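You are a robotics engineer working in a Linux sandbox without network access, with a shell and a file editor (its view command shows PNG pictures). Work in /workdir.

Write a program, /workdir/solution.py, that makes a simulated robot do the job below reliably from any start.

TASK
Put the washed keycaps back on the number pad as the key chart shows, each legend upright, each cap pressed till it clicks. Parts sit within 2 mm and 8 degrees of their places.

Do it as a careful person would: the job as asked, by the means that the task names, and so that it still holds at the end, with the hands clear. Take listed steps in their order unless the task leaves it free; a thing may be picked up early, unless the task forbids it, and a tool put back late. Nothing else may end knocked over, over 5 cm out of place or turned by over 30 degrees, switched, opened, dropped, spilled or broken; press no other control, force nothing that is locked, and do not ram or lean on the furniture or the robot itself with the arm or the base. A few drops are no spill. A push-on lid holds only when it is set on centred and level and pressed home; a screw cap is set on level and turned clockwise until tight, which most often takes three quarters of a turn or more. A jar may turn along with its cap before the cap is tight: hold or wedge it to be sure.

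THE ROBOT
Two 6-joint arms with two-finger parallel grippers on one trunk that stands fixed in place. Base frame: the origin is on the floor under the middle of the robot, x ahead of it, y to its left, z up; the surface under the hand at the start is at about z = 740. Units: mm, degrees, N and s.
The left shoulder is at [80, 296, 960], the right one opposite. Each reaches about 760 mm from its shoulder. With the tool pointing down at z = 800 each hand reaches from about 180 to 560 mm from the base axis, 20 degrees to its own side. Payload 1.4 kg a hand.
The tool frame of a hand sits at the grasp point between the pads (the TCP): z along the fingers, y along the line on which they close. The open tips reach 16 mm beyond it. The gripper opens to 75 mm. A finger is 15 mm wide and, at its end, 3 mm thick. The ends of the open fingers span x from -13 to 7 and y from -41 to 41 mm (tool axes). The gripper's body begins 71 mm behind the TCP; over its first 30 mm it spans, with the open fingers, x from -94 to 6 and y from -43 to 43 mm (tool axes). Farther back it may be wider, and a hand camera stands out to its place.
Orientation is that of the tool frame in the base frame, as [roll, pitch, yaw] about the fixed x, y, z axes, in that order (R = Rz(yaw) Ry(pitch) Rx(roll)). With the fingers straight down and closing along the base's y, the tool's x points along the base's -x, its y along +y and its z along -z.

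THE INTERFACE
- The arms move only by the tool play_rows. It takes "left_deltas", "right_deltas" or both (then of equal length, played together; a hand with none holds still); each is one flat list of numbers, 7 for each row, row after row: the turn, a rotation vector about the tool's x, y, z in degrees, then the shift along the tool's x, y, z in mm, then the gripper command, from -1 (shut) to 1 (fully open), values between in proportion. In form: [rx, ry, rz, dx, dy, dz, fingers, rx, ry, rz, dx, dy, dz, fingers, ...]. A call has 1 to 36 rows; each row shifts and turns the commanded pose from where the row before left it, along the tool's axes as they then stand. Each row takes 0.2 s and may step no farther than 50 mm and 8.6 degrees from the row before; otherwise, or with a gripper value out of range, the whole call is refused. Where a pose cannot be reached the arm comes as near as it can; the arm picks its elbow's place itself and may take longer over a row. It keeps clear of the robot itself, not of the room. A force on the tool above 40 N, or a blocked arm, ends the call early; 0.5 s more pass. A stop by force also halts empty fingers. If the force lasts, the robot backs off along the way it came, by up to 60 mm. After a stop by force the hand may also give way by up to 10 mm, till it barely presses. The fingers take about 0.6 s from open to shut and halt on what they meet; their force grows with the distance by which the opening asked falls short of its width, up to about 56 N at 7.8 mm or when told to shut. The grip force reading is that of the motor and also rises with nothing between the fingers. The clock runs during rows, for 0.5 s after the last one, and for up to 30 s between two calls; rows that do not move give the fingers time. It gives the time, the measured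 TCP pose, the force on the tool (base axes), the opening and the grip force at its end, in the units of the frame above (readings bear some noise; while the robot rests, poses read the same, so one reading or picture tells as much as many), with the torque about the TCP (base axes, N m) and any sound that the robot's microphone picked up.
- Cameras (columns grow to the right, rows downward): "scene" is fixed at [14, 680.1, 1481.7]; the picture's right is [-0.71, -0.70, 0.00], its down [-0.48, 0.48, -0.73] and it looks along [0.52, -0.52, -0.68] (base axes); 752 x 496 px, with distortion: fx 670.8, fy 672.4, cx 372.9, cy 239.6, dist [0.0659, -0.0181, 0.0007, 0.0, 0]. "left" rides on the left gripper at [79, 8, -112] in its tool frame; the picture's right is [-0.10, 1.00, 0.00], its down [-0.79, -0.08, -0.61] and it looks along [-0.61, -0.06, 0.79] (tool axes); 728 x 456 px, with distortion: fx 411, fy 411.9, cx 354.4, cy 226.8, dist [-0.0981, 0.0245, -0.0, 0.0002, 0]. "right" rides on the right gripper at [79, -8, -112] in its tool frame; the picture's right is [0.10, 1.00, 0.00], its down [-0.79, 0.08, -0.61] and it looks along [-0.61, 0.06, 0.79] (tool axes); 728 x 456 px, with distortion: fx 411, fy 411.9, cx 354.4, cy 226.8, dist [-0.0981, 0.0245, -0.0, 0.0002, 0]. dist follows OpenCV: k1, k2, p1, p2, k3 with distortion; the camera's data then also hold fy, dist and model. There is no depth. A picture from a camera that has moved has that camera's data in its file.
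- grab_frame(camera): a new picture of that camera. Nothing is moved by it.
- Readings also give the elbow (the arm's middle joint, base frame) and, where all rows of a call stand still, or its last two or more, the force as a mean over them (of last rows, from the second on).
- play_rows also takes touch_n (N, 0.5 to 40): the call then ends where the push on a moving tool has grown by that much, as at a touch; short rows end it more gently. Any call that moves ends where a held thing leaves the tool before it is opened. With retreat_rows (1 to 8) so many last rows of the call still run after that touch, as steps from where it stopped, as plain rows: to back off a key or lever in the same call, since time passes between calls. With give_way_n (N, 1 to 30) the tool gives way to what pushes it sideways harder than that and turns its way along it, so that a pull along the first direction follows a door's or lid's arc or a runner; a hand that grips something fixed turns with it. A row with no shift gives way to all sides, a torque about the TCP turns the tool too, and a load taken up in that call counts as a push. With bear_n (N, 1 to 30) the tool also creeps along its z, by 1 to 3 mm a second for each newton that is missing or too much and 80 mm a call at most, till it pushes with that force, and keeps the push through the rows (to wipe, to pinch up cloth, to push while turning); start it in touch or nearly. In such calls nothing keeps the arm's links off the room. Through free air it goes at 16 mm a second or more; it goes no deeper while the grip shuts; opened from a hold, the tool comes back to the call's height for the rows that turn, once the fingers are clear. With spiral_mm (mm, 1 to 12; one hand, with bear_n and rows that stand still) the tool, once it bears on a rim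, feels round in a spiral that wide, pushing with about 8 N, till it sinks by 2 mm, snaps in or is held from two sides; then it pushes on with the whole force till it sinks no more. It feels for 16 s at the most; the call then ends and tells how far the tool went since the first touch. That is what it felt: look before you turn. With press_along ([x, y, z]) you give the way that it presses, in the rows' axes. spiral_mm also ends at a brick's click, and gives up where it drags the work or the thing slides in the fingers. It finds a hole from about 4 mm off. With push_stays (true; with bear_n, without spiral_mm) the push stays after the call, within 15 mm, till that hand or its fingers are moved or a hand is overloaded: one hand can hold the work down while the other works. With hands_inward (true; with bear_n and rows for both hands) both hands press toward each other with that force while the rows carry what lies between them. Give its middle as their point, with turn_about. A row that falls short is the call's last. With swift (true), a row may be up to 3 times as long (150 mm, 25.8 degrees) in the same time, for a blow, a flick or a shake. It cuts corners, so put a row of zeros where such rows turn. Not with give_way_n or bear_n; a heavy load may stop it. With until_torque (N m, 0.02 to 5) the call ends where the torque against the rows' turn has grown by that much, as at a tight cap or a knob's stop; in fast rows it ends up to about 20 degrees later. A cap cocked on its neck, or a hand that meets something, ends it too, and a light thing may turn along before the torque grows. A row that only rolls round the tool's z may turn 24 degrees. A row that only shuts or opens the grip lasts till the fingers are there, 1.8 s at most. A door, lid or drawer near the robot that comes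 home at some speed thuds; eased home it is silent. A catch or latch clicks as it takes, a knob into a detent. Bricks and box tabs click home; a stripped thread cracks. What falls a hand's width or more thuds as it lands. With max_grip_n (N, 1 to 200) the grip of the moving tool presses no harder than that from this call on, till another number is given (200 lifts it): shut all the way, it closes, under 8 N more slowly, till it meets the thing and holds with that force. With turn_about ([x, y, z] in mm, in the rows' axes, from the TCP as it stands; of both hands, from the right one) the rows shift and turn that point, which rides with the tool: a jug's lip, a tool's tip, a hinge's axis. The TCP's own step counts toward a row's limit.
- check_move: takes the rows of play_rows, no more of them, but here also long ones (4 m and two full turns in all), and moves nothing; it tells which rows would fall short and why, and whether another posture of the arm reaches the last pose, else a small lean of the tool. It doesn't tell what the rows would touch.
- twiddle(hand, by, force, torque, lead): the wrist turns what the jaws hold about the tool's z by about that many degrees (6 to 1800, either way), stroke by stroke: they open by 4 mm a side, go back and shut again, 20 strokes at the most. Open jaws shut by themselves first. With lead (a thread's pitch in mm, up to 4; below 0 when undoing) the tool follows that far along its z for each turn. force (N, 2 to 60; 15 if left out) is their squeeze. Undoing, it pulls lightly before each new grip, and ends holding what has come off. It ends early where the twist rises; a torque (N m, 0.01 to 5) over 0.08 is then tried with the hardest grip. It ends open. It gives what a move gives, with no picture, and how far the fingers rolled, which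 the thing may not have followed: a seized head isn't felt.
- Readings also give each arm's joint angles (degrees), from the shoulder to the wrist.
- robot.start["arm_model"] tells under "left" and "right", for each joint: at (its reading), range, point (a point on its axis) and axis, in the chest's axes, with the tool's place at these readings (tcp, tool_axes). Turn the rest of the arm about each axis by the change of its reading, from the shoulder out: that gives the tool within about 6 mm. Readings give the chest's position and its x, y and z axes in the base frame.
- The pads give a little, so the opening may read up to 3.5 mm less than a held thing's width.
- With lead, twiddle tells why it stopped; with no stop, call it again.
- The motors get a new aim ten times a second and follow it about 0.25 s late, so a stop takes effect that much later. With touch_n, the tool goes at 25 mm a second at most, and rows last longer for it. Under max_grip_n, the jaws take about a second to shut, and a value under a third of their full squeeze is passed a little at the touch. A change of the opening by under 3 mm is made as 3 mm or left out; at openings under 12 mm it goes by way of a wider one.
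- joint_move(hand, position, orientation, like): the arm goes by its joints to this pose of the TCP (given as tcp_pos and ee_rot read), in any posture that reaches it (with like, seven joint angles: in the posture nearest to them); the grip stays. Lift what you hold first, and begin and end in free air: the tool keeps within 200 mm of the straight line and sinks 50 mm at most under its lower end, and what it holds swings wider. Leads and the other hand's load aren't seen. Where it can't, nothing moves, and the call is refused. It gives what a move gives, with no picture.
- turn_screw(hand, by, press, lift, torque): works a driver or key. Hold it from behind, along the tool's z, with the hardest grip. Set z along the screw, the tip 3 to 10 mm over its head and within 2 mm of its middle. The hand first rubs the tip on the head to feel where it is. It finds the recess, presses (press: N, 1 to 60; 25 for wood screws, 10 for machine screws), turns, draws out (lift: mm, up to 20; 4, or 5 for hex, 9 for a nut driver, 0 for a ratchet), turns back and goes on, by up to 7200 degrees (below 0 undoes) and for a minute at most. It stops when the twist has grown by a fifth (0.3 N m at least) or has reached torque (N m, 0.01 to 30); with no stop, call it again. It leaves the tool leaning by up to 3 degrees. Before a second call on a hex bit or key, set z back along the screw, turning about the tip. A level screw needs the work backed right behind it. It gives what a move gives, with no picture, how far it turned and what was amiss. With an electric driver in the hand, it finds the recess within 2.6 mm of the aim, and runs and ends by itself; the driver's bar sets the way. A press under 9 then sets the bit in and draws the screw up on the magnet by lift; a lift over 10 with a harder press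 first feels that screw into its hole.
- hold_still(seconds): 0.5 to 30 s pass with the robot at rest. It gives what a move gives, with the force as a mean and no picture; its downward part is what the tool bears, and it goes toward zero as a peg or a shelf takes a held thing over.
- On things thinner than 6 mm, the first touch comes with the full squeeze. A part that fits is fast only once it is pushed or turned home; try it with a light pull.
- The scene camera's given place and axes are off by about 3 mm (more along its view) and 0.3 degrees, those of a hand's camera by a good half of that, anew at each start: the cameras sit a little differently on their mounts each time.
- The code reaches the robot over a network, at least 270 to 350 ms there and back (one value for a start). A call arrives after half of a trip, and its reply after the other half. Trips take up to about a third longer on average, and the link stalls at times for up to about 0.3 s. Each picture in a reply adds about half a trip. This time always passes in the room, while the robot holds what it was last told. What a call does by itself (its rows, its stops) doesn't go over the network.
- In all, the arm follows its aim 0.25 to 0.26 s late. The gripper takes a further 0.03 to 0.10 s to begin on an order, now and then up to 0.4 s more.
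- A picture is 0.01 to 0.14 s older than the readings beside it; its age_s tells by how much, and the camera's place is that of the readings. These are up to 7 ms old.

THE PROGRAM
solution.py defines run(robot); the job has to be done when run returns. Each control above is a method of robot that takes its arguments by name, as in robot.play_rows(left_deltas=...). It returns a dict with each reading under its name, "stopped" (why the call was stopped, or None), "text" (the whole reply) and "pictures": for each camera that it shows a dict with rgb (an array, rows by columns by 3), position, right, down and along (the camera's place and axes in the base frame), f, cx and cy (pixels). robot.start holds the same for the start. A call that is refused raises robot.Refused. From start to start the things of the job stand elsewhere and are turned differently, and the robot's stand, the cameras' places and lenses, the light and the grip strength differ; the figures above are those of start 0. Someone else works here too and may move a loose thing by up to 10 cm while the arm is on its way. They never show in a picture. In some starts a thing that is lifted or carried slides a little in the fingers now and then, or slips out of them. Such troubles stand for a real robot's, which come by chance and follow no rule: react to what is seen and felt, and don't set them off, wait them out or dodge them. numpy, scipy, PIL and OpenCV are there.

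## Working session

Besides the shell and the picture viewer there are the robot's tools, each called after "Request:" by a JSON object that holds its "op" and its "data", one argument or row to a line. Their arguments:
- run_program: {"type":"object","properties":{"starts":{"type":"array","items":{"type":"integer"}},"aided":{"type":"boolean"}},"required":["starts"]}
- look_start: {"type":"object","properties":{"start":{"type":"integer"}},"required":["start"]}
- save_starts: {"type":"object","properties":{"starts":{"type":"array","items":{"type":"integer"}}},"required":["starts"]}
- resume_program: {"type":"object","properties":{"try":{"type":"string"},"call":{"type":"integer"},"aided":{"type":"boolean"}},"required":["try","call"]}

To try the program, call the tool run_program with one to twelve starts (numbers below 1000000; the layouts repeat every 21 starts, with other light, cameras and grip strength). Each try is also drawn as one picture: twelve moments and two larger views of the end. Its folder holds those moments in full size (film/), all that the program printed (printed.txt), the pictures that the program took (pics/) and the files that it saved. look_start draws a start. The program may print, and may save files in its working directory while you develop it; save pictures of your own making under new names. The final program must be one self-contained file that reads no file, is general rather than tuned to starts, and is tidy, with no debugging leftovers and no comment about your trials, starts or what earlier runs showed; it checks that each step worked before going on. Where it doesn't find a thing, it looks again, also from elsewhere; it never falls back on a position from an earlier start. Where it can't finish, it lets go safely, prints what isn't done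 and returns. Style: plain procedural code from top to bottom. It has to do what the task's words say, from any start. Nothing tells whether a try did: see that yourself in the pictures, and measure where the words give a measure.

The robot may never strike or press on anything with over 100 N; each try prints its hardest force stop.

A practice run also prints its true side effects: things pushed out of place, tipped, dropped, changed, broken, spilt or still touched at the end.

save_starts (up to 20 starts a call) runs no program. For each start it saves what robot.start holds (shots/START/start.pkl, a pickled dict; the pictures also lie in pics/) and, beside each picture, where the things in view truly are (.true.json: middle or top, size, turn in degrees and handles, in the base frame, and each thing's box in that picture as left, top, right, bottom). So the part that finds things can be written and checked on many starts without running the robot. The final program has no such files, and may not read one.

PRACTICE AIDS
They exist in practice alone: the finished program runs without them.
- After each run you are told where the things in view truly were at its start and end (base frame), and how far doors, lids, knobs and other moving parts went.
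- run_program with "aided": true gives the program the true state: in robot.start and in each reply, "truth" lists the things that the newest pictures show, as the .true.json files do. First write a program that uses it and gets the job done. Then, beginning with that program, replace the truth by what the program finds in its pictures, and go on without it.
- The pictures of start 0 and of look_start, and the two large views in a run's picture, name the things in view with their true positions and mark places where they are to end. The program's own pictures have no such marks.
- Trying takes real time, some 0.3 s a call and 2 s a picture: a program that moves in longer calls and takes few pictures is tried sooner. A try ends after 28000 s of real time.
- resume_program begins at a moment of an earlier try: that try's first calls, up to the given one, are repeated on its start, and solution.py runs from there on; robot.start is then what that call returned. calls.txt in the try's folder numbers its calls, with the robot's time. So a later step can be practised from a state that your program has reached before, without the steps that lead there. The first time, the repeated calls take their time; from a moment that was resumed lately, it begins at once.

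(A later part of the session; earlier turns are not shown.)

```bash
cd /workdir && cat src/b_edges.py && cat src/d_see.py
```

```text
# ---------------------------------------------------------------- solid models

EDGES = np.array([(0, 1), (1, 2), (2, 3), (3, 0), (4, 5), (5, 6), (6, 7), (7, 4), (0, 4), (1, 5), (2, 6), (3, 7)])
FACES = np.array([(0, 1, 5), (1, 2, 6), (2, 3, 7), (3, 0, 4), (4, 5, 6), (0, 2, 1)])
TOP_FACE = 4


def block(middle, foot, top, z0, z1):
    """The eight corners of a tapered block with the given half sizes at foot and top."""
    signs = np.array([(1, 1), (-1, 1), (-1, -1), (1, -1)])
    return np.r_[np.c_[signs * foot + middle, [z0] * 4], np.c_[signs * top + middle, [z1] * 4]]


def colour_of(key):
    return ORANGE if key == "Enter" else DARK if key in ("Num", "/", "*", "-", "+") else LIGHT


def extra_size(key):
    return np.array([key in ("+", "Enter"), key == "0"]) * PITCH / 2


def cap_model(key):
    extra = extra_size(key)
    return block((0, 0), 9 + extra, 6.87 + extra, 0, CAP_HEIGHT)[None], np.array([colour_of(key)])


def seat(key):
    return shift(*np.multiply(CHART[key], PITCH), SEAT_Z)


def pad_model(seated):
    solids = [block((5.27, 0), (62, 46.13), (62, 46.13), 2, PLATE_Z - 0.8),
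              block((0, 0), (48.62, 39.05), (48.62, 39.05), PLATE_Z - 0.02, PLATE_Z)]
    colours = [CASE, PLATE]
    for key in CHART:
        at = seat(key)[:2, 3]
        solids.append(block(at, 6.96, 5.32, PLATE_Z, PLATE_Z + 4.67))
        solids.append(block(at, (2.6, 3.35), (2.6, 3.35), PLATE_Z + 4.67, PLATE_Z + 8.04))
        colours += [BLACK, RED]
        if key in seated:
            solids.append(apply(seat(key), cap_model(key)[0][0]))
            colours.append(colour_of(key))
        else:
            solids += [block(at, half, half, PLATE_Z + 8.04, STEM_TOP) for half in ((1.95, 0.55), (0.55, 1.95))]
            colours += [RED, RED]
    return np.array(solids), np.array(colours)


TIP = np.array([6.4, 0, 15.0])


def gripper_model(width):
    """Both fingers and the gripper's body, in the tool frame."""
    solids = []
    for inner in (-width / 2 - 1e-3, width / 2 + 1e-3):
        rings = [[(front, inner, z), (back, inner, z),
                  (back, inner + np.sign(inner) * thick, z), (front, inner + np.sign(inner) * thick, z)]
                 for front, back, thick, z in ((6.4, -5.3, 2.75, 14.8), (6.2, -25.4, 7.56, -11.3), (7, -42.8, 23.95, -53.2))]
        solids += [rings[1] + rings[0], rings[2] + rings[1]]
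    half = (50, 62)
    solids.append(block((-44, 0), half, half, -85, -57))
    return np.array(solids, float), np.full(5, FINGER)


def placed(T, model):
    return apply(T, model[0]), model[1]


def joined(models):
    return np.concatenate([m[0] for m in models]), np.concatenate([m[1] for m in models])


# ---------------------------------------------------------------- fitting models to a picture

def contrast(a, b):
    """The direction of the change of colour from b to a; against the mat, without what shading would give."""
    change, other = COLOURS[a] - COLOURS[b], a + b - MAT
    if MAT in (a, b) and other != FINGER:
        shaded, part = (COLOURS[MAT], 1) if other in (LIGHT, ORANGE) else (COLOURS[other], 0.85)
        change = change - part * shaded * (change @ shaded) / (shaded @ shaded)
    return change / max(norm(change), 1)


CONTRAST = np.array([[contrast(a, b) for b in range(len(COLOURS))] for a in range(len(COLOURS))])


def project(picture, points):
    x, y = points[..., 0] / points[..., 2], points[..., 1] / points[..., 2]
    k1, k2, p1, p2, k3 = picture["dist"]
    r = x * x + y * y
    return np.stack([picture["f"] * (x * k + 2 * p1 * x * y + p2 * (r + 2 * x * x)) + picture["cx"],
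                     picture["fy"] * (y * k + p1 * (r + 2 * y * y) + 2 * p2 * x * y) + picture["cy"]], -1)


def rays(picture, pixels):
    K = np.array([[picture["f"], 0, picture["cx"]], [0, picture["fy"], picture["cy"]], [0, 0, 1]])
    plain = cv2.undistortPoints(np.asarray(pixels, float).reshape(-1, 1, 2), K, np.asarray(picture["dist"], float))
    return np.c_[plain[:, 0], np.ones(len(plain))]


def cast(solids, directions):
    """For each ray from the camera: the depth, solid and face that it meets first."""
    a, b, c = (solids[:, FACES[:, i]] for i in range(3))
    normals = np.cross(b - a, c - a)
    normals *= np.sign((normals * (a - solids.mean(1)[:, None])).sum(2))[..., None]
    offsets = (normals * a).sum(2)
    outline = solids[..., :2] / np.maximum(solids[..., 2:], 1)
    depth, solid, face = np.full(len(directions), 1e9), np.full(len(directions), -1), np.zeros(len(directions), int)
    x, y = directions[:, 0], directions[:, 1]
    for i, (low, high) in enumerate(zip(outline.min(1), outline.max(1))):
        k = np.nonzero((x >= low[0]) & (x <= high[0]) & (y >= low[1]) & (y <= high[1]))[0]
        slope = directions[k] @ normals[i].T
        t = offsets[i] / np.where(abs(slope) < 1e-9, 1e-9, slope)
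        entry = np.where(slope < 0, t, 0)
        first = entry.max(1)
        hit = (first < np.where(slope >= 0, t, 1e9).min(1)) & (first < depth[k])
        depth[k[hit]], solid[k[hit]], face[k[hit]] = first[hit], i, entry.argmax(1)[hit]
    return depth, solid, face


def edge_points(picture, scene, count, spacing=3.0):
    """Points on the visible edges of the scene's first solids, their normals, and the change of colour across."""
    solids, colours = scene
    starts, ends = (solids[:count, EDGES[:, i]].reshape(-1, 3) for i in range(2))
    across = ends / ends[:, 2:] - starts / starts[:, 2:]
    length = norm(across, axis=1) * picture["f"] * (np.minimum(starts[:, 2], ends[:, 2]) > 20)
    n = np.clip((length - 2) // spacing, 0, 150).astype(int)
    edge = np.repeat(np.arange(len(n)), n)
    part = (np.arange(len(edge)) - np.repeat(np.cumsum(n) - n, n) + 1) / (n[edge] + 1)
    points = starts[edge] + (ends - starts)[edge] * part[:, None]
    normals = across[edge][:, [1, 0, 2]] * (-1, 1, 0) / norm(across[edge], axis=1)[:, None]
    directions, pixels = points / points[:, 2:], project(picture, points)
    inside = ((pixels > 4) & (pixels < np.array(picture["rgb"].shape[1::-1]) - 5) & (abs(directions[:, :2]) < 1.2)).all(1)
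    points, normals, directions = points[inside], normals[inside], directions[inside]
    probes = [directions + normals * offset / picture["f"] for offset in (0, 0.3, -0.3, 1.6, -1.6)]
    depth, solid, _ = (a.reshape(5, -1) for a in cast(solids, np.vstack(probes)))
    seen = np.r_[colours, MAT][solid]
    good = (depth[0] > points[:, 2] - 0.3) & (seen[1] == seen[3]) & (seen[2] == seen[4]) & (seen[1] != seen[2])
    return points[good], normals[good], CONTRAST[seen[1], seen[2]][good]


def find_edges(picture, points, normals, change, reach):
    """Search across each model edge for the picture's edge: its place, direction and weight."""
    pixels = project(picture, points)
    normals = project(picture, points + normals * 0.01) - pixels
    normals /= norm(normals, axis=1)[:, None]
    steps = np.arange(-reach - 2, reach + 2.01, 0.25)
    line = (pixels[:, None] + normals[:, None] * steps[:, None]).astype(np.float32)
    values = cv2.remap(picture["rgb"], line[..., 0], line[..., 1], cv2.INTER_CUBIC, borderMode=cv2.BORDER_REPLICATE)
    profile = np.einsum("nsc,nc->ns", values, change)
    slope = gaussian_filter1d(profile, 2.5, axis=1, order=1) * 4
    i, k = np.arange(len(slope)), 8 + (slope * np.exp(-0.5 * (steps / (1.5 * reach)) ** 2))[:, 8:-8].argmax(1)
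    for _ in range(2):
        k = k + np.where(slope[i, k + 1] > slope[i, k], 1, np.where(slope[i, k - 1] > slope[i, k], -1, 0))
    before, peak, after = slope[i, k - 1], slope[i, k], slope[i, k + 1]
    offset = steps[k] + np.clip(0.5 * (before - after) / np.minimum(before - 2 * peak + after, -1e-6), -1, 1) / 4
    weight = np.minimum(peak / 10, 1) * ((peak > 2.5) & (peak >= before) & (peak >= after))
    return pixels + normals * offset[:, None], normals, weight


def slid(picture, T, model, others, reach):
    """Slide a model across the picture, by up to so many pixels, to where its edges match best."""
    points, normals, change = edge_points(picture, joined([placed(T, model)] + others), len(model[0]), 5.0)
    if len(points) < 10:
        return T
    smooth = cv2.GaussianBlur(picture["rgb"], (0, 0), 1.2)
    steps = np.arange(-reach, reach + 0.1, 1.5)
    moves = np.dstack(np.meshgrid(steps, steps)).reshape(-1, 2)
    pixels = project(picture, points)[:, None] + moves
    ahead, behind = (cv2.remap(smooth, (pixels + side * normals[:, None, :2]).astype(np.float32), None,
                               cv2.INTER_LINEAR, borderMode=cv2.BORDER_REPLICATE) for side in (1.5, -1.5))
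    match = np.tanh(np.einsum("nsc,nc->ns", ahead - behind, change) / 25).mean(0)
    return shift(*moves[match.argmax()] * points[:, 2].mean() / picture["f"], 0) @ T


def fit(picture, T, model, others, spread, reaches=(6, 4, 2, 2)):
    """Refine a model's pose T in the camera's frame by its edges.

    spread is how far T may be off, about and along the model's own axes. Gives the pose,
    the information that the picture holds on it, and the share and count of matching edges."""
    guess, prior = T, np.diag(1 / np.square(np.array(spread, float)))
    for reach in reaches:
        points, normals, change = edge_points(picture, joined([placed(T, model)] + others), len(model[0]))
        if len(points) < 10:
            return SimpleNamespace(T=guess, information=np.zeros((6, 6)), share=0.0, count=0, points=0)
        found, normals, strength = find_edges(picture, points, normals, change, reach)
        points = apply(inv(T), points)
        pixels = project(picture, apply(T, points))
        J = np.stack([((project(picture, apply(T @ pose(d / 100), points)) - pixels) * normals).sum(1) * 100
                      for d in np.eye(6)], 1)
        for _ in range(4):
            error = ((found - project(picture, apply(T, points))) * normals).sum(1)
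            weight = strength / (1 + (4 * error / reach) ** 2)
            information = J.T @ (J * weight[:, None])
            T = T @ pose(np.linalg.solve(information + prior, J.T @ (weight * error) + prior @ six(inv(T) @ guess)))
    good = (strength > 0) & (abs(error) < 0.8)
    if DEBUG:  #DEV
        picture.setdefault("marks", []).append((found - normals * error[:, None], good))  #DEV
    return SimpleNamespace(T=T, information=information, share=good.mean(), count=int(good.sum()), points=len(good))


# ---------------------------------------------------------------- finding things

def developed(picture):
    """A copy of the picture with its colours balanced on the green mat, and a mask of what is not mat."""
    rgb = picture["rgb"].astype(np.float32)
    smooth = cv2.GaussianBlur(rgb, (0, 0), 1.0)
    logs = np.log(smooth + 3)
    hue = logs[..., 1:2] - logs[..., ::2]
    green = (hue[..., 0] > 0.2) & (hue.sum(2) > 0.5) & (hue[..., 1] > 0.05)
    if not green.any():
        green[:] = True
    mask = (np.median(hue[green], axis=0) - hue > (0.16, 0.2)).any(2).astype(np.uint8)
    for operation in (cv2.MORPH_OPEN, cv2.MORPH_CLOSE):
        mask = cv2.morphologyEx(mask, operation, np.ones((3, 3), np.uint8))
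    gain = COLOURS[MAT] / np.maximum(np.median(smooth[green], axis=0), 1)
    return dict(picture, rgb=rgb * gain.astype(np.float32), things=mask > 0)


def snapshot(hand, tag=""):
    reply = S.robot.grab_frame(camera=hand)
    picture = developed(reply["pictures"][hand])
    keep(hand, picture, reply, tag)  #DEV
    return picture


def own_gripper(hand):
    return placed(inv(S.mount[hand]), gripper_model(S.reading[hand + "_width"]))


def calibrate(hand, picture):
    """Find how the camera truly sits on the hand, from the outline of the open fingers."""
    solids, colours = gripper_model(S.reading[hand + "_width"])
    given = inv(pose(MOUNT[hand]))
    seen = fit(picture, given, (solids[:4], colours[:4]), [placed(given, (solids[4:], colours[4:]))],
               (0.1, 0.1, 0.1, 4, 4, 4), (12, 8, 5, 3, 2, 2))
    if seen.count > S.calibrated[hand]:
        S.mount[hand], S.calibrated[hand] = inv(seen.T), seen.count
    return seen


def outline_mask(picture, solids, margin=0):
    mask = np.zeros(picture["rgb"].shape[:2], np.uint8)
    for solid in solids:
        line = solid[EDGES[:, 0]] + (solid[EDGES[:, 1]] - solid[EDGES[:, 0]]) * np.linspace(0, 1, 5)[:, None, None]
        line = line[line[..., 2] > 5]
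        line = line[(abs(line[:, :2]) < 1.6 * line[:, 2:]).all(1)]
        if len(line) > 2:
            hull = cv2.convexHull((project(picture, line) * 16).round().astype(np.int32))
            cv2.fillConvexPoly(mask, hull, 1, shift=4)
    return cv2.dilate(mask, np.ones((2 * margin + 1,) * 2, np.uint8)) > 0


def on_plane(picture, camera, pixel, z):
    direction = camera[:3, :3] @ rays(picture, pixel)[0]
    return camera[:3, 3] + direction * (z - camera[2, 3]) / min(direction[2], -0.05)


def sampled(picture, image, points):
    """The image at points given in the camera's frame; zero where they are out of view."""
    ahead = (abs(points[..., :2]) < 1.3 * points[..., 2:]).all(-1)
    pixels = np.where(ahead[..., None], project(picture, np.where(ahead[..., None], points, 1)), -9)
    return cv2.remap(np.asarray(image, np.float32), pixels.astype(np.float32), None, cv2.INTER_LINEAR)


def search_pad(hand, picture, front):
    """Look for the pad anywhere in the picture, by comparing its drawn likeness with a view from above."""
    camera, model = camera_pose(hand), pad_model(S.seated)
    step, level = 1.5, TABLE_Z + 20
    x, y = np.meshgrid(np.arange(250, 800, step), np.arange(-250, 450, step), indexing="ij")
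    points = apply(inv(camera), np.dstack([x, y, np.full_like(x, level)]))
    known = sampled(picture, ~outline_mask(picture, joined(front)[0], 5), points)[..., None] > 0.99
    view = (sampled(picture, picture["rgb"] / COLOURS[MAT], points) - 1) * known
    view = cv2.GaussianBlur(np.clip(view, -1, 1.2), (0, 0), 1.2)
    near = np.dstack([*np.meshgrid(*[np.arange(-60, 61) * step] * 2, indexing="ij"), np.zeros((121, 121))])
    guesses = []
    for yaw in range(-30, 31, 6):
        place = np.array([520, 100, level])
        for _ in range(2):
            directions = apply(inv(camera), place + near).reshape(-1, 3)
            solids = placed(inv(camera) @ flat(*place[:2], yaw), model)[0]
            hit = cast(solids, directions / np.maximum(directions[:, 2:], 1))[1]
            likeness = (COLOURS[np.r_[model[1], MAT][hit]] / COLOURS[MAT] - 1).reshape(121, 121, 3)
            likeness = cv2.GaussianBlur(likeness.astype(np.float32), (0, 0), 1.2)
            match = cv2.matchTemplate(view, likeness, cv2.TM_CCORR_NORMED)
            i, j = np.unravel_index(np.nan_to_num(match).argmax(), match.shape)
            place = np.array([x[i + 60, 0], y[0, j + 60], level])
        guesses.append((match[i, j], flat(*place[:2], yaw)))
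    guesses.sort(key=lambda guess: -guess[0])
    fits = [fit(picture, inv(camera) @ T, model, front, (6, 6, 6, 15, 15, 15), (8, 6, 4, 3, 2, 2))
            for _, T in guesses[:3]]
    return max(fits, key=lambda seen: seen.share * seen.count)


def fit_patch(picture, camera, patch, hidden, front):
    """Fit a cap to a patch of the picture that is of about a cap's size."""
    middle = np.argwhere(patch).mean(0)[::-1]
    place = on_plane(picture, camera, middle, TABLE_Z + 6)
    red, _, blue = np.median(picture["rgb"][patch], axis=0)
    kinds = ["Enter"] if blue < 0.58 * red else ["1", "0"] if blue < 1.06 * red else ["-", "+"]
    tries, size = [], patch.sum()
    for kind in kinds:
        for yaw in range(0, 180 if extra_size(kind).any() else 90, 10):
            T = flat(*place[:2], yaw)
            hull = cv2.convexHull(project(picture, apply(inv(camera) @ T, cap_model(kind)[0][0])).astype(np.float32))
            moments = cv2.moments(hull)
            centre = np.array([moments["m10"], moments["m01"]]) / moments["m00"]
            T[:2, 3] += (place - on_plane(picture, camera, centre, TABLE_Z + 6))[:2]
            drawn = np.zeros(patch.shape, np.uint8)
            cv2.fillConvexPoly(drawn, ((hull + middle - centre) * 16).astype(np.int32), 1, shift=4)
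            both = drawn[patch].sum()
            tries.append((both / (size + drawn[~hidden].sum() - both), kind, T))
    overlap, kind, T = max(tries, key=lambda t: t[0])
    seen = fit(picture, inv(camera) @ T, cap_model(kind), front, (1.5, 1.5, 10, 5, 5, 5), (4, 3, 2, 2))
    seen.kind, seen.overlap = kind, overlap
    return seen


def find_caps(hand, picture, front):
    """Fit a cap to each cap-sized patch on the mat; front lists the models of what else is in view."""
    camera, hidden = camera_pose(hand), outline_mask(picture, joined(front)[0], 4)
    rim = np.pad(hidden[3:-3, 3:-3], 3, constant_values=True)
    rim = cv2.dilate(rim.astype(np.uint8), np.ones((3, 3), np.uint8)) > 0
    count, labels, stats, middles = cv2.connectedComponentsWithStats((picture["things"] & ~hidden).astype(np.uint8))
    found = []
    for i in range(1, count):
        distance = apply(inv(camera), on_plane(picture, camera, middles[i], TABLE_Z + 6))[2]
        if 150 < stats[i, 4] * (distance / picture["f"]) ** 2 < 1500 and distance < 450:
            seen = fit_patch(picture, camera, labels == i, hidden, front)
            seen.whole = not rim[labels == i].any() and seen.overlap > 0.7 and seen.share > 0.5
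            if seen.overlap > 0.6 and seen.share > 0.5:
                found.append(seen)
    return found
```

```bash
cd /workdir && cat src/e_legend.py && cat src/f_world.py && cat src/g_plan.py
```

```text
# ---------------------------------------------------------------- reading legends

# Each legend as pen strokes, in tenths of a millimetre to the right of and above the cap's middle.
STROKES = {
    "Num": "-49,-15 -49,18 -26,-15 -26,18 | -13,9 -12,-12 -5,-14 4,-13 4,9 | 18,-15 19,8 33,7 33,-15 | 33,7 47,8 49,-15",
    "/": "-7,-36 7,36",
    "*": "-2,15 -2,28 | -17,18 -2,15 12,18 | -11,2 -2,15 7,2",
    "-": "-28,15 30,15",
    "+": "-29,6 29,6 | 0,-23 0,35",
    ".": "0,-28 0,-30",
    "Enter": "-34,14 -51,14 -51,-13 -34,-13 | -51,1 -36,1 | -22,-14 -22,5 -6,5 -6,-14 | 7,12 7,-14 "
             "| 32,-12 20,-12 20,4 32,4 35,-3 20,-3 | 46,-13 46,6 51,7",
    "0": "0,33 13,28 19,10 19,-10 13,-28 0,-33 -13,-28 -19,-10 -19,10 -13,28 0,33",
    "1": "-15,24 3,33 3,-31 | -16,-31 21,-31",
    "2": "-19,21 -9,31 5,31 17,22 13,6 -14,-19 -21,-32 19,-32",
    "3": "-18,23 -9,32 10,31 19,19 9,1 -2,1 | 9,1 20,-16 14,-30 -7,-33 -20,-22",
    "4": "13,-32 13,32 5,29 -25,-17 22,-17",
    "5": "17,33 -15,33 -17,2 3,7 17,3 22,-16 12,-30 -6,-32 -19,-23",
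    "6": "16,25 2,33 -13,27 -20,6 -16,-25 -1,-33 16,-28 19,-8 11,3 -3,4 -20,-5 | -25,-50 25,-50",
    "7": "-19,32 22,32 0,-8 -6,-33",
    "8": "0,2 13,7 19,21 9,33 -9,33 -19,21 -13,7 0,2 15,-4 21,-19 11,-32 -11,-32 -21,-19 -15,-4 0,2",
    "9": "-19,-24 -6,-32 12,-27 20,-2 14,27 0,34 -17,29 -21,9 -11,-4 8,-3 19,8 | -25,-50 25,-50"}
KEYS = list(CHART)
UNLIKELY = 40.0
LEGIBLE = 0.68


def drawn_legend(key):
    """A key's legend at four pixels to the millimetre."""
    ink = np.zeros((720, 720), np.uint8)
    for stroke in STROKES[key].split("|"):
        points = np.array([point.split(",") for point in stroke.split()], int) * (4, -4) + 360
        cv2.polylines(ink, [points], False, 255, 30 if key in ("Num", "Enter", "*") else 46)
    ink = cv2.resize(ink, (72, 72), interpolation=cv2.INTER_AREA).astype(np.float32)
    return (ink + ink[::-1, ::-1]) / 2 if key in ("0", "/") else ink


LEGENDS = {key: drawn_legend(key) for key in KEYS}
SHIFTS = np.dstack(np.meshgrid(*[np.arange(-12, 13)] * 2, indexing="ij"))


def top_face(picture, T, kind):
    """The ink on the top of the cap at T, how the camera blurs it, and how much it can tell."""
    steps = (23.5 - np.arange(48)) / 4
    points = apply(T, np.dstack([*np.meshgrid(steps, steps, indexing="ij"), np.full((48, 48), CAP_HEIGHT)]))
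    ink = sampled(picture, picture["rgb"].mean(2), points) * (-1 if colour_of(kind) == LIGHT else 1)
    pixels = project(picture, points)
    spread = np.c_[pixels[25, 24] - pixels[24, 24], pixels[24, 25] - pixels[24, 24]]
    blur = np.exp(-0.5 * np.square(SHIFTS[4:-4, 4:-4] @ spread.T / 0.8).sum(2)).astype(np.float32)
    return SimpleNamespace(ink=ink - cv2.GaussianBlur(ink, (0, 0), 12), blur=blur,
                           worth=min(abs(np.linalg.det(spread)) * 150, 60))


def likeness(face, key, quarter):
    """How well a face matches a legend turned by so many quarters, at each of the shifts."""
    legend = cv2.filter2D(np.rot90(LEGENDS[key], quarter), -1, face.blur)
    legend -= cv2.GaussianBlur(legend, (0, 0), 12)
    return np.maximum(cv2.matchTemplate(legend, face.ink, cv2.TM_CCOEFF_NORMED), 0)


def legend_shift(face, key, quarter=0):
    """How far from its place on the face the legend appears; infinite if it does not."""
    match = likeness(face, key, quarter)
    S.match = match.max(), SHIFTS.reshape(-1, 2)[match.argmax()] / 4  #DEV
    return norm(SHIFTS.reshape(-1, 2)[match.argmax()]) / 4 if match.max() > LEGIBLE else np.inf


def read_legend(face, kind):
    """For each key and quarter turn: how unlikely it is that the face shows that legend. None if it shows none."""
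    doubt = np.full((len(KEYS), 4), np.inf)
    for i, key in enumerate(KEYS):
        for quarter in range(4):
            if colour_of(key) == colour_of(kind) and (np.roll(extra_size(key), quarter) == extra_size(kind)).all():
                doubt[i, quarter] = (face.worth * np.log(1.02 - likeness(face, key, quarter) ** 2)
                                     + 0.35 * np.square(SHIFTS).sum(2)).min()
    i, quarter = divmod(doubt.argmin(), 4)
    return np.minimum(doubt - doubt.min(), UNLIKELY) if legend_shift(face, KEYS[i], quarter) < 1.5 else None


# ---------------------------------------------------------------- keeping track of the things

CELL = 2.5
MAP = np.dstack(np.meshgrid(np.arange(50, 950, CELL), np.arange(-600, 750, CELL), TABLE_Z, indexing="ij"))
COARSE = MAP[::6, ::6]


def in_view(picture, points, hidden=None):
    """The share of these points, given in the camera's frame, that the picture shows."""
    shown = np.ones(picture["rgb"].shape[:2]) if hidden is None else ~hidden
    return sampled(picture, shown, points.reshape(1, -1, 3)).mean()


def see_pad(hand, picture, front):
    """Fit the pad where it is expected or, failing that, wherever it is. Gives its pose in the camera's frame."""
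    model, T = pad_model(S.seated), inv(camera_pose(hand)) @ pad_pose()
    good = lambda seen: seen.share > 0.65 and seen.count > 150
    if S.pad_found:
        shown = in_view(picture, apply(T, [seat(key)[:3, 3] for key in KEYS]), outline_mask(picture, joined(front)[0]))
        if shown < 0.3 or T[2, 3] > 420:
            return None
        seen = fit(picture, slid(picture, T, model, front, 30), model, front, (3, 3, 3, 8, 8, 8))
        print("      pad %.2f %d shown %.1f" % (seen.share, seen.count, shown), difference(camera_pose(hand) @ seen.T, pad_pose()))  #DEV
        if good(seen):
            S.doubt[PAD_STATE, PAD_STATE] += np.diag(np.square([0.3, 0.3, 0.15]))
            learn(hand, seen, on_pad=True)
            return seen.T
        if seen.share > 0.55 or seen.points < 300:
            return None
        S.pad_found = False
    seen = search_pad(hand, picture, front)
    print("      search %.2f %d" % (seen.share, seen.count), six(camera_pose(hand) @ seen.T))  #DEV
    if not good(seen):
        return None
    T = camera_pose(hand) @ seen.T
    S.state[PAD_STATE], S.pad_found = (T[0, 3], T[1, 3], yaw_of(T)), True
    S.doubt[PAD_STATE, PAD_STATE] += np.diag(np.square([50, 50, 20]))
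    learn(hand, seen, on_pad=True)
    return seen.T


def add_reading(cap, picture, T, hidden):
    """Read the legend of a cap that stands at T in the camera's frame, if its top is in plain view."""
    face = apply(T, [(x, y, CAP_HEIGHT) for x in (-5, 0, 5) for y in (-5, 0, 5)])
    doubt = read_legend(top_face(picture, T, cap.kind), cap.kind) if in_view(picture, face, hidden) > 0.99 else None
    if doubt is not None:
        total = np.minimum(cap.doubt, 0.75 * UNLIKELY) + doubt
        cap.doubt = total - total.min()
    return doubt is not None


def lose(cap, T):
    """Forget a cap, and mark the mat around T for a new search."""
    print("   LOSE", getattr(cap, "key", None), T[:3, 3])  #DEV
    S.caps = [other for other in S.caps if other is not cap]
    S.unknown[norm(COARSE[..., :2] - T[:2, 3], axis=2) < 130] = 3


def note_cap(hand, picture, seen, hidden):
    """Enter a fitted cap in the list of loose caps."""
    T, distance = camera_pose(hand) @ seen.T, norm(seen.T[:3, 3]) + (0 if seen.whole else 300)
    cap = min(S.caps, key=lambda cap: norm(cap.T[:2, 3] - T[:2, 3]), default=None)
    if cap is not None and norm(cap.T[:2, 3] - T[:2, 3]) < 22:
        twist = wrap(yaw_of(T) - yaw_of(cap.T), 180 if extra_size(cap.kind).any() else 90)
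        if seen.kind != cap.kind or abs(twist) > 20:
            if distance > max(cap.distance, 220):
                return
            S.caps = [other for other in S.caps if other is not cap]
            cap = None
    else:
        cap = None
    if cap is None:
        doubt = np.array([[10.0 * (colour_of(key) != colour_of(seen.kind))] * 4 for key in KEYS])
        cap, twist = SimpleNamespace(T=T, kind=seen.kind, doubt=doubt, distance=np.inf, handled=0), 0
        S.caps.append(cap)
    yaw = yaw_of(cap.T) + twist
    if distance < cap.distance + 60 or distance < 220:
        cap.T, cap.distance = flat(*T[:2, 3], yaw), distance
    cap.seen = seen.T @ flat(0, 0, round(wrap(yaw - yaw_of(T)) / 90) * 90, 0)
    if seen.whole:
        add_reading(cap, picture, cap.seen, hidden)


def see_caps(hand, picture, front):
    """Find the loose caps in a picture, and forget those whose places are bare."""
    found, to_camera = find_caps(hand, picture, front), inv(camera_pose(hand))
    hidden = outline_mask(picture, joined(front)[0])
    for cap in S.caps:
        cap.seen, T, model = None, to_camera @ cap.T, cap_model(cap.kind)
        near = [seen for seen in found if norm(seen.T[:3, 3] - T[:3, 3]) < 22]
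        if T[2, 3] > 250 or any(seen.whole for seen in near):
            continue
        if in_view(picture, apply(T, model[0][0, 4:])) > 0.99:
            others = front + [placed(to_camera @ other.T, cap_model(other.kind)) for other in S.caps
                              if other is not cap and norm(other.T - cap.T) < 60]
            seen = fit(picture, slid(picture, T, model, others, 18), model, others, (1.5, 1.5, 6, 4, 4, 4), (4, 3, 2, 2))
            if seen.share > 0.75 and seen.count > 25:
                seen.kind, seen.whole = cap.kind, True
                found = [other for other in found if not any(other is same for same in near)] + [seen]
    for seen in found:
        if seen.whole and seen.share > 0.75:
            learn(hand, seen)
    for seen in found:
        note_cap(hand, picture, seen, hidden)
    bare, to_camera = ~picture["things"] & ~hidden, inv(camera_pose(hand))
    around = block((0, 0), 7, 4, 0, CAP_HEIGHT)
    for cap in list(S.caps):
        if cap.seen is None and in_view(picture, apply(to_camera @ cap.T, around), ~bare) > 0.95:
            lose(cap, cap.T)
    points = apply(to_camera, MAP)
    S.bare |= (sampled(picture, bare, points) > 0.99) & (points[..., 2] < 600)


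def see_held(hand, picture, cap):
    """Check by its legend that the held cap is still where it was gripped; if not, try to measure it anew."""
    front = [own_gripper(hand)]
    model, T = cap_model(cap.kind), inv(cap.grip @ S.mount[hand])
    i, quarter = divmod(cap.doubt.argmin(), 4)
    in_place = lambda T: legend_shift(top_face(picture, T, cap.kind), KEYS[i], quarter) < 1.3
    cap.seen = T if in_place(T) else None
    print("      held", S.match, "w", S.reading[hand + "_width"])  #DEV
    if cap.seen is None:
        seen = fit(picture, slid(picture, T, model, front, 15), model, front, (6, 6, 6, 3, 3, 3))
        print("      REFIT %.2f %d" % (seen.share, seen.count), six(cap.grip @ S.mount[hand] @ seen.T), "tip", apply(inv(S.mount[hand] @ seen.T), TIP), in_place(seen.T), S.match)  #DEV
        if seen.share > 0.8 and in_place(seen.T):
            cap.grip, cap.seen = inv(S.mount[hand] @ seen.T), seen.T


def look(hand):
    """Take a picture and bring all that is known up to date."""
    picture = snapshot(hand)
    if S.reading[hand + "_width"] > 70:
        calibrate(hand, picture)
    front = [own_gripper(hand)]
    if S.held is not None:
        see_held(hand, picture, S.held)
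        front.append(placed(inv(S.held.grip @ S.mount[hand]), cap_model(S.held.kind)))
    S.pad_seen = see_pad(hand, picture, front)
    if S.pad_found:
        T = inv(camera_pose(hand)) @ pad_pose() if S.pad_seen is None else S.pad_seen
        front.append(placed(T, pad_model(S.seated)))
    see_caps(hand, picture, front)
    return picture


def name_caps():
    """Give each cap, loose or held, the key that fits best with all the legends read."""
    caps = S.caps + ([] if S.held is None else [S.held])
    keys = [key for key in KEYS if key not in S.seated]
    for cap in caps:
        cap.key = None
    if caps and keys:
        doubts = [[cap.doubt[KEYS.index(key)].min() + cap.distance / 200 for key in keys] for cap in caps]
        for i, j in zip(*linear_sum_assignment(doubts)):
            caps[i].key = keys[j]


def upright_turns(cap):
    """The turns about its own axis after which the cap's frame may point to the top of its legend."""
    doubt = cap.doubt[KEYS.index(cap.key)]
    return [90 * quarter for quarter in np.argsort(doubt) if doubt[quarter] < doubt.min() + 6]


def is_sure(cap):
    others = [cap.doubt[i].min() for i, key in enumerate(KEYS) if key != cap.key and key not in S.seated]
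    turns = upright_turns(cap)
    return (cap.doubt[KEYS.index(cap.key)].min() + 12 < min(others, default=UNLIKELY)
            and (len(turns) == 1 or cap.key in ("0", "/", "+")))


# ---------------------------------------------------------------- planning

JOINT_LOW = np.array([-100, -60, 24, -82, 25, -112])
JOINT_HIGH = np.array([100, 112, 165, 82, 155, 112])
GRIP_HEIGHT, FIRM_HEIGHT = 9.8, 8.2
WALL = 1000


def cells(points):
    return np.clip(((points[..., :2] - MAP[0, 0, :2]) / CELL).round().astype(int), 0, np.array(MAP.shape[:2]) - 1)


def obstacles(margin, without=None):
    """A map of how high things stand on the table. Wide areas at the back where no mat was seen count as walls."""
    heights, pad = np.zeros(MAP.shape[:2], np.float32), pad_pose()
    unseen = ~S.bare & (MAP[..., 0] > 600) & (norm(MAP - pad[:3, 3], axis=2) > 80)
    walls = cv2.morphologyEx(unseen.astype(np.uint8), cv2.MORPH_OPEN, np.ones((25, 25), np.uint8))
    solids = [apply(cap.T, cap_model(cap.kind)[0][0]) for cap in S.caps if cap is not without]
    solids += [apply(pad, block((5, 0), (63, 47), (63, 47), 0, PLATE_Z)),
               apply(pad, block((0, 0), (48, 38), (48, 38), 0, SEAT_Z + CAP_HEIGHT))]
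    for solid in solids:
        cv2.fillConvexPoly(heights, cells(solid[:4])[:, ::-1].astype(np.int32), solid[4, 2] - TABLE_Z)
    disc = lambda radius: cv2.getStructuringElement(cv2.MORPH_ELLIPSE, (2 * round(radius / CELL) + 1,) * 2)
    return cv2.dilate(heights, disc(margin)), cv2.dilate(walls, disc(12))


def along_edges(solids):
    solids = np.asarray(solids)
    parts = np.linspace(0, 1, 6)[:, None, None, None]
    return (solids[:, EDGES[:, 0]] * parts + solids[:, EDGES[:, 1]] * (1 - parts)).reshape(-1, 3)


def hand_points(hand, opening):
    """Points on the fingers, the gripper's body, the wrist and the camera, in the tool frame."""
    return along_edges([*gripper_model(opening)[0], block((-44, 0), 36, 36, -190, -85),
                        apply(pose(MOUNT[hand]), block((0, 0), 23, 23, -25, 2))])


def clearance(points, room):
    """How far the lowest of these points stays above what is under it. The wall at the back leans away."""
    heights, walls = room
    above = points[:, 2] - TABLE_Z
    if walls[tuple(cells(points - np.outer(above, (0.25, 0, 0))).T)].any():
        return -WALL
    return (above - heights[tuple(cells(points).T)]).min()


def strain(hand, T):
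    """How awkward the arm's posture is with the tool at T; infinite where it cannot get there."""
    q = inverse(hand, T)
    if (q > JOINT_LOW - 15).all() and (q < JOINT_HIGH + 15).all():
        q = joints_for(hand, T)
    if (q < JOINT_LOW).any() or (q > JOINT_HIGH).any():
        return np.inf
    return (q[5] / 90) ** 2 + ((q[4] - 90) / 45) ** 2 + (max(55 - q[2], 0) / 12) ** 2 + (max(abs(q[3]) - 60, 0) / 20) ** 2


def wide_opening(cap, turned):
    return 35 + 2 * extra_size(cap.kind)[int(turned % 180 == 0)]


def seating_grips(key):
    """The hands and tilts with which a cap can be set on this key's stem, and the strain of each."""
    grips = {(hand, tilt): strain(hand, pad_pose() @ seat(key) @ grip_pose(tilt, 0, GRIP_HEIGHT)) + abs(tilt - 28) / 10
             for hand in HANDS for tilt in (20, 24, 28, 32, 36)}
    return {grip: cost for grip, cost in grips.items() if cost < np.inf}


def grasps(cap, T, room, choices, direct=True):
    """Those of the choices of hand, turn and tilt by which the cap, standing at T, can be taken; easiest first."""
    found = []
    for (hand, turned, tilt), cost in choices.items():
        grip = flat(0, 0, turned, 0) @ grip_pose(tilt, 0, GRIP_HEIGHT if direct else FIRM_HEIGHT)
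        cost += strain(hand, T @ grip)
        points = np.r_[hand_points(hand, wide_opening(cap, turned)), np.linspace(TIP, MOUNT[hand][3:], 20)]
        if cost < np.inf and clearance(apply(T @ grip, points), room) > 4:
            found.append(SimpleNamespace(cost=cost, hand=hand, turned=turned, tilt=tilt, grip=grip, direct=direct))
    return sorted(found, key=lambda grasp: grasp.cost)


def direct_choices(cap):
    return {(hand, turned, tilt): cost for (hand, tilt), cost in seating_grips(cap.key).items()
            for turned in upright_turns(cap)}


def set_down_place(cap, hand, grip, room):
    """A free place and turn for a cap held with this grip, from which it can best be taken to its stem."""
    seating = seating_grips(cap.key)
    if not seating:
        return np.inf, None
    placer, tilt = min(seating, key=seating.get)
    turned = upright_turns(cap)[0]
    next_grip = flat(0, 0, turned, 0) @ grip_pose(tilt, 0, GRIP_HEIGHT)
    free = cv2.distanceTransform((room[0] == 0).astype(np.uint8), cv2.DIST_L2, 3) * CELL
    spots = [(x, y) for x in range(330, 500, 30) for y in range(-120, 440, 30)]
    way = lambda spot: (norm(spot - cap.T[:2, 3]) + norm(spot - pad_pose()[:2, 3])) / 200
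    wide = lambda spot: free[tuple(cells(spot))] - extra_size(cap.kind).max()
    options = []
    for spot in np.array(spots, float):
        for yaw in range(0, 360, 20) if wide(spot) > 20 else ():
            T = flat(*spot, yaw)
            q, then = inverse(hand, T @ grip), inverse(placer, T @ next_grip)
            if (q > JOINT_LOW + 5).all() and (q < JOINT_HIGH - 5).all():
                beyond = np.maximum(JOINT_LOW + 10 - then, then - JOINT_HIGH + 10).max()
                options.append(((q[5] / 90) ** 2 + (then[5] / 90) ** 2 + (max(60 - min(q[2], then[2]), 0) / 12) ** 2
                                + way(spot) + max(35 - wide(spot), 0) / 8 + (10 if beyond > 0 else 0), T))
    best = np.inf, None
    for cost, T in sorted(options, key=lambda option: option[0])[:150]:
        if cost > best[0]:
            break
        if strain(hand, T @ grip) < np.inf and clearance(apply(T @ grip, hand_points(hand, 54)), room) > 2:
            cost += 0 if grasps(cap, T, room, {(placer, turned, tilt): 0}) else 10
            best = min(best, (cost, T), key=lambda option: option[0])
    return best


def best_grasp(cap):
    """The grasp that takes the cap straight to its stem or, failing that, to a better place on the mat."""
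    room = obstacles(4, cap)
    options = grasps(cap, cap.T, room, direct_choices(cap))[:1]
    if options and options[0].cost < 6:
        return options[0]
    for hand in HANDS:
        for turned in (0, 90, 180, 270):
            choices = {(hand, turned, tilt): 3 + abs(tilt - 22) / 15 for tilt in (12, 20, 28, 35, 41, 45, 48)}
            for grasp in grasps(cap, cap.T, room, choices, False)[:1]:
                grasp.cost += set_down_place(cap, hand, grasp.grip, room)[0]
                options.append(grasp)
    return min((grasp for grasp in options if grasp.cost < np.inf), key=lambda grasp: grasp.cost, default=None)


def way_to(hand, T):
    """Joint angles that lead to a pose over all obstacles, drawing the hand in where the wall is near."""
    ends, (heights, walls) = [S.joints[hand], joints_for(hand, T)], obstacles(14)
    room = np.maximum(heights, CAP_HEIGHT), walls
    points = hand_points(hand, S.opening[hand] or S.reading[hand + "_width"])
    if S.held is not None:
        points = np.r_[points, along_edges(apply(inv(S.held.grip), cap_model(S.held.kind)[0]))]
    for radius in (np.inf, 540, 470, 400):
        stops = list(ends)
        for q in ends:
            tool = pose_at(hand, q)
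            out = (tool[:3, 3] - arm_base(hand)) * (1, 1, 0)
            if norm(out) > radius:
                stops.insert(-1, joints_for(hand, shift(*out * (radius / norm(out) - 1)) @ tool))
        path = stops[:1]
        for start, end in zip(stops, stops[1:]):
            path += eased(start, end, int((abs(end - start) / (4, 4, 5, 5, 6, 7)).max()) + 2)
        gaps = np.array([clearance(apply(pose_at(hand, q), points), room) for q in path])
        if gaps[1:-1].min() > -WALL:
            break
    lifts = maximum_filter1d(np.where(gaps > -WALL, np.maximum(12 - gaps, 0), 0), 5)
    path = [q + (0, lift / forward(hand, q)[1][5, 1], 0, 0, 0, 0) for q, lift in zip(path, lifts)]
    return path + ends[1:]


def go(hand, T):
    if S.fresh[hand] <= 0:
        renew_aim(hand)
    path = way_to(hand, T)
    play(hand, path)
    print("      went", S.read[hand][:3, 3] - forward(hand, path[-1])[0][:3, 3], S.joints[hand] - path[-1])  #DEV


def travel(hand, T, opening=None):
    """Bring a hand to a pose, with the other one out of the way."""
    for other in set(HANDS) - {hand} - S.parked:
        park(other)
    if opening is not None:
        S.opening[hand] = opening
    go(hand, T)


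def over_table(hand, heading, radius, tilt, height):
    return flat(*arm_base(hand)[:2], heading) @ shift(radius, 0, 0) @ grip_pose(tilt, 0, height)


def park(hand):
    go(hand, over_table(hand, 35 if hand == "left" else -35, 280, 0, 200))
    S.parked.add(hand)
```

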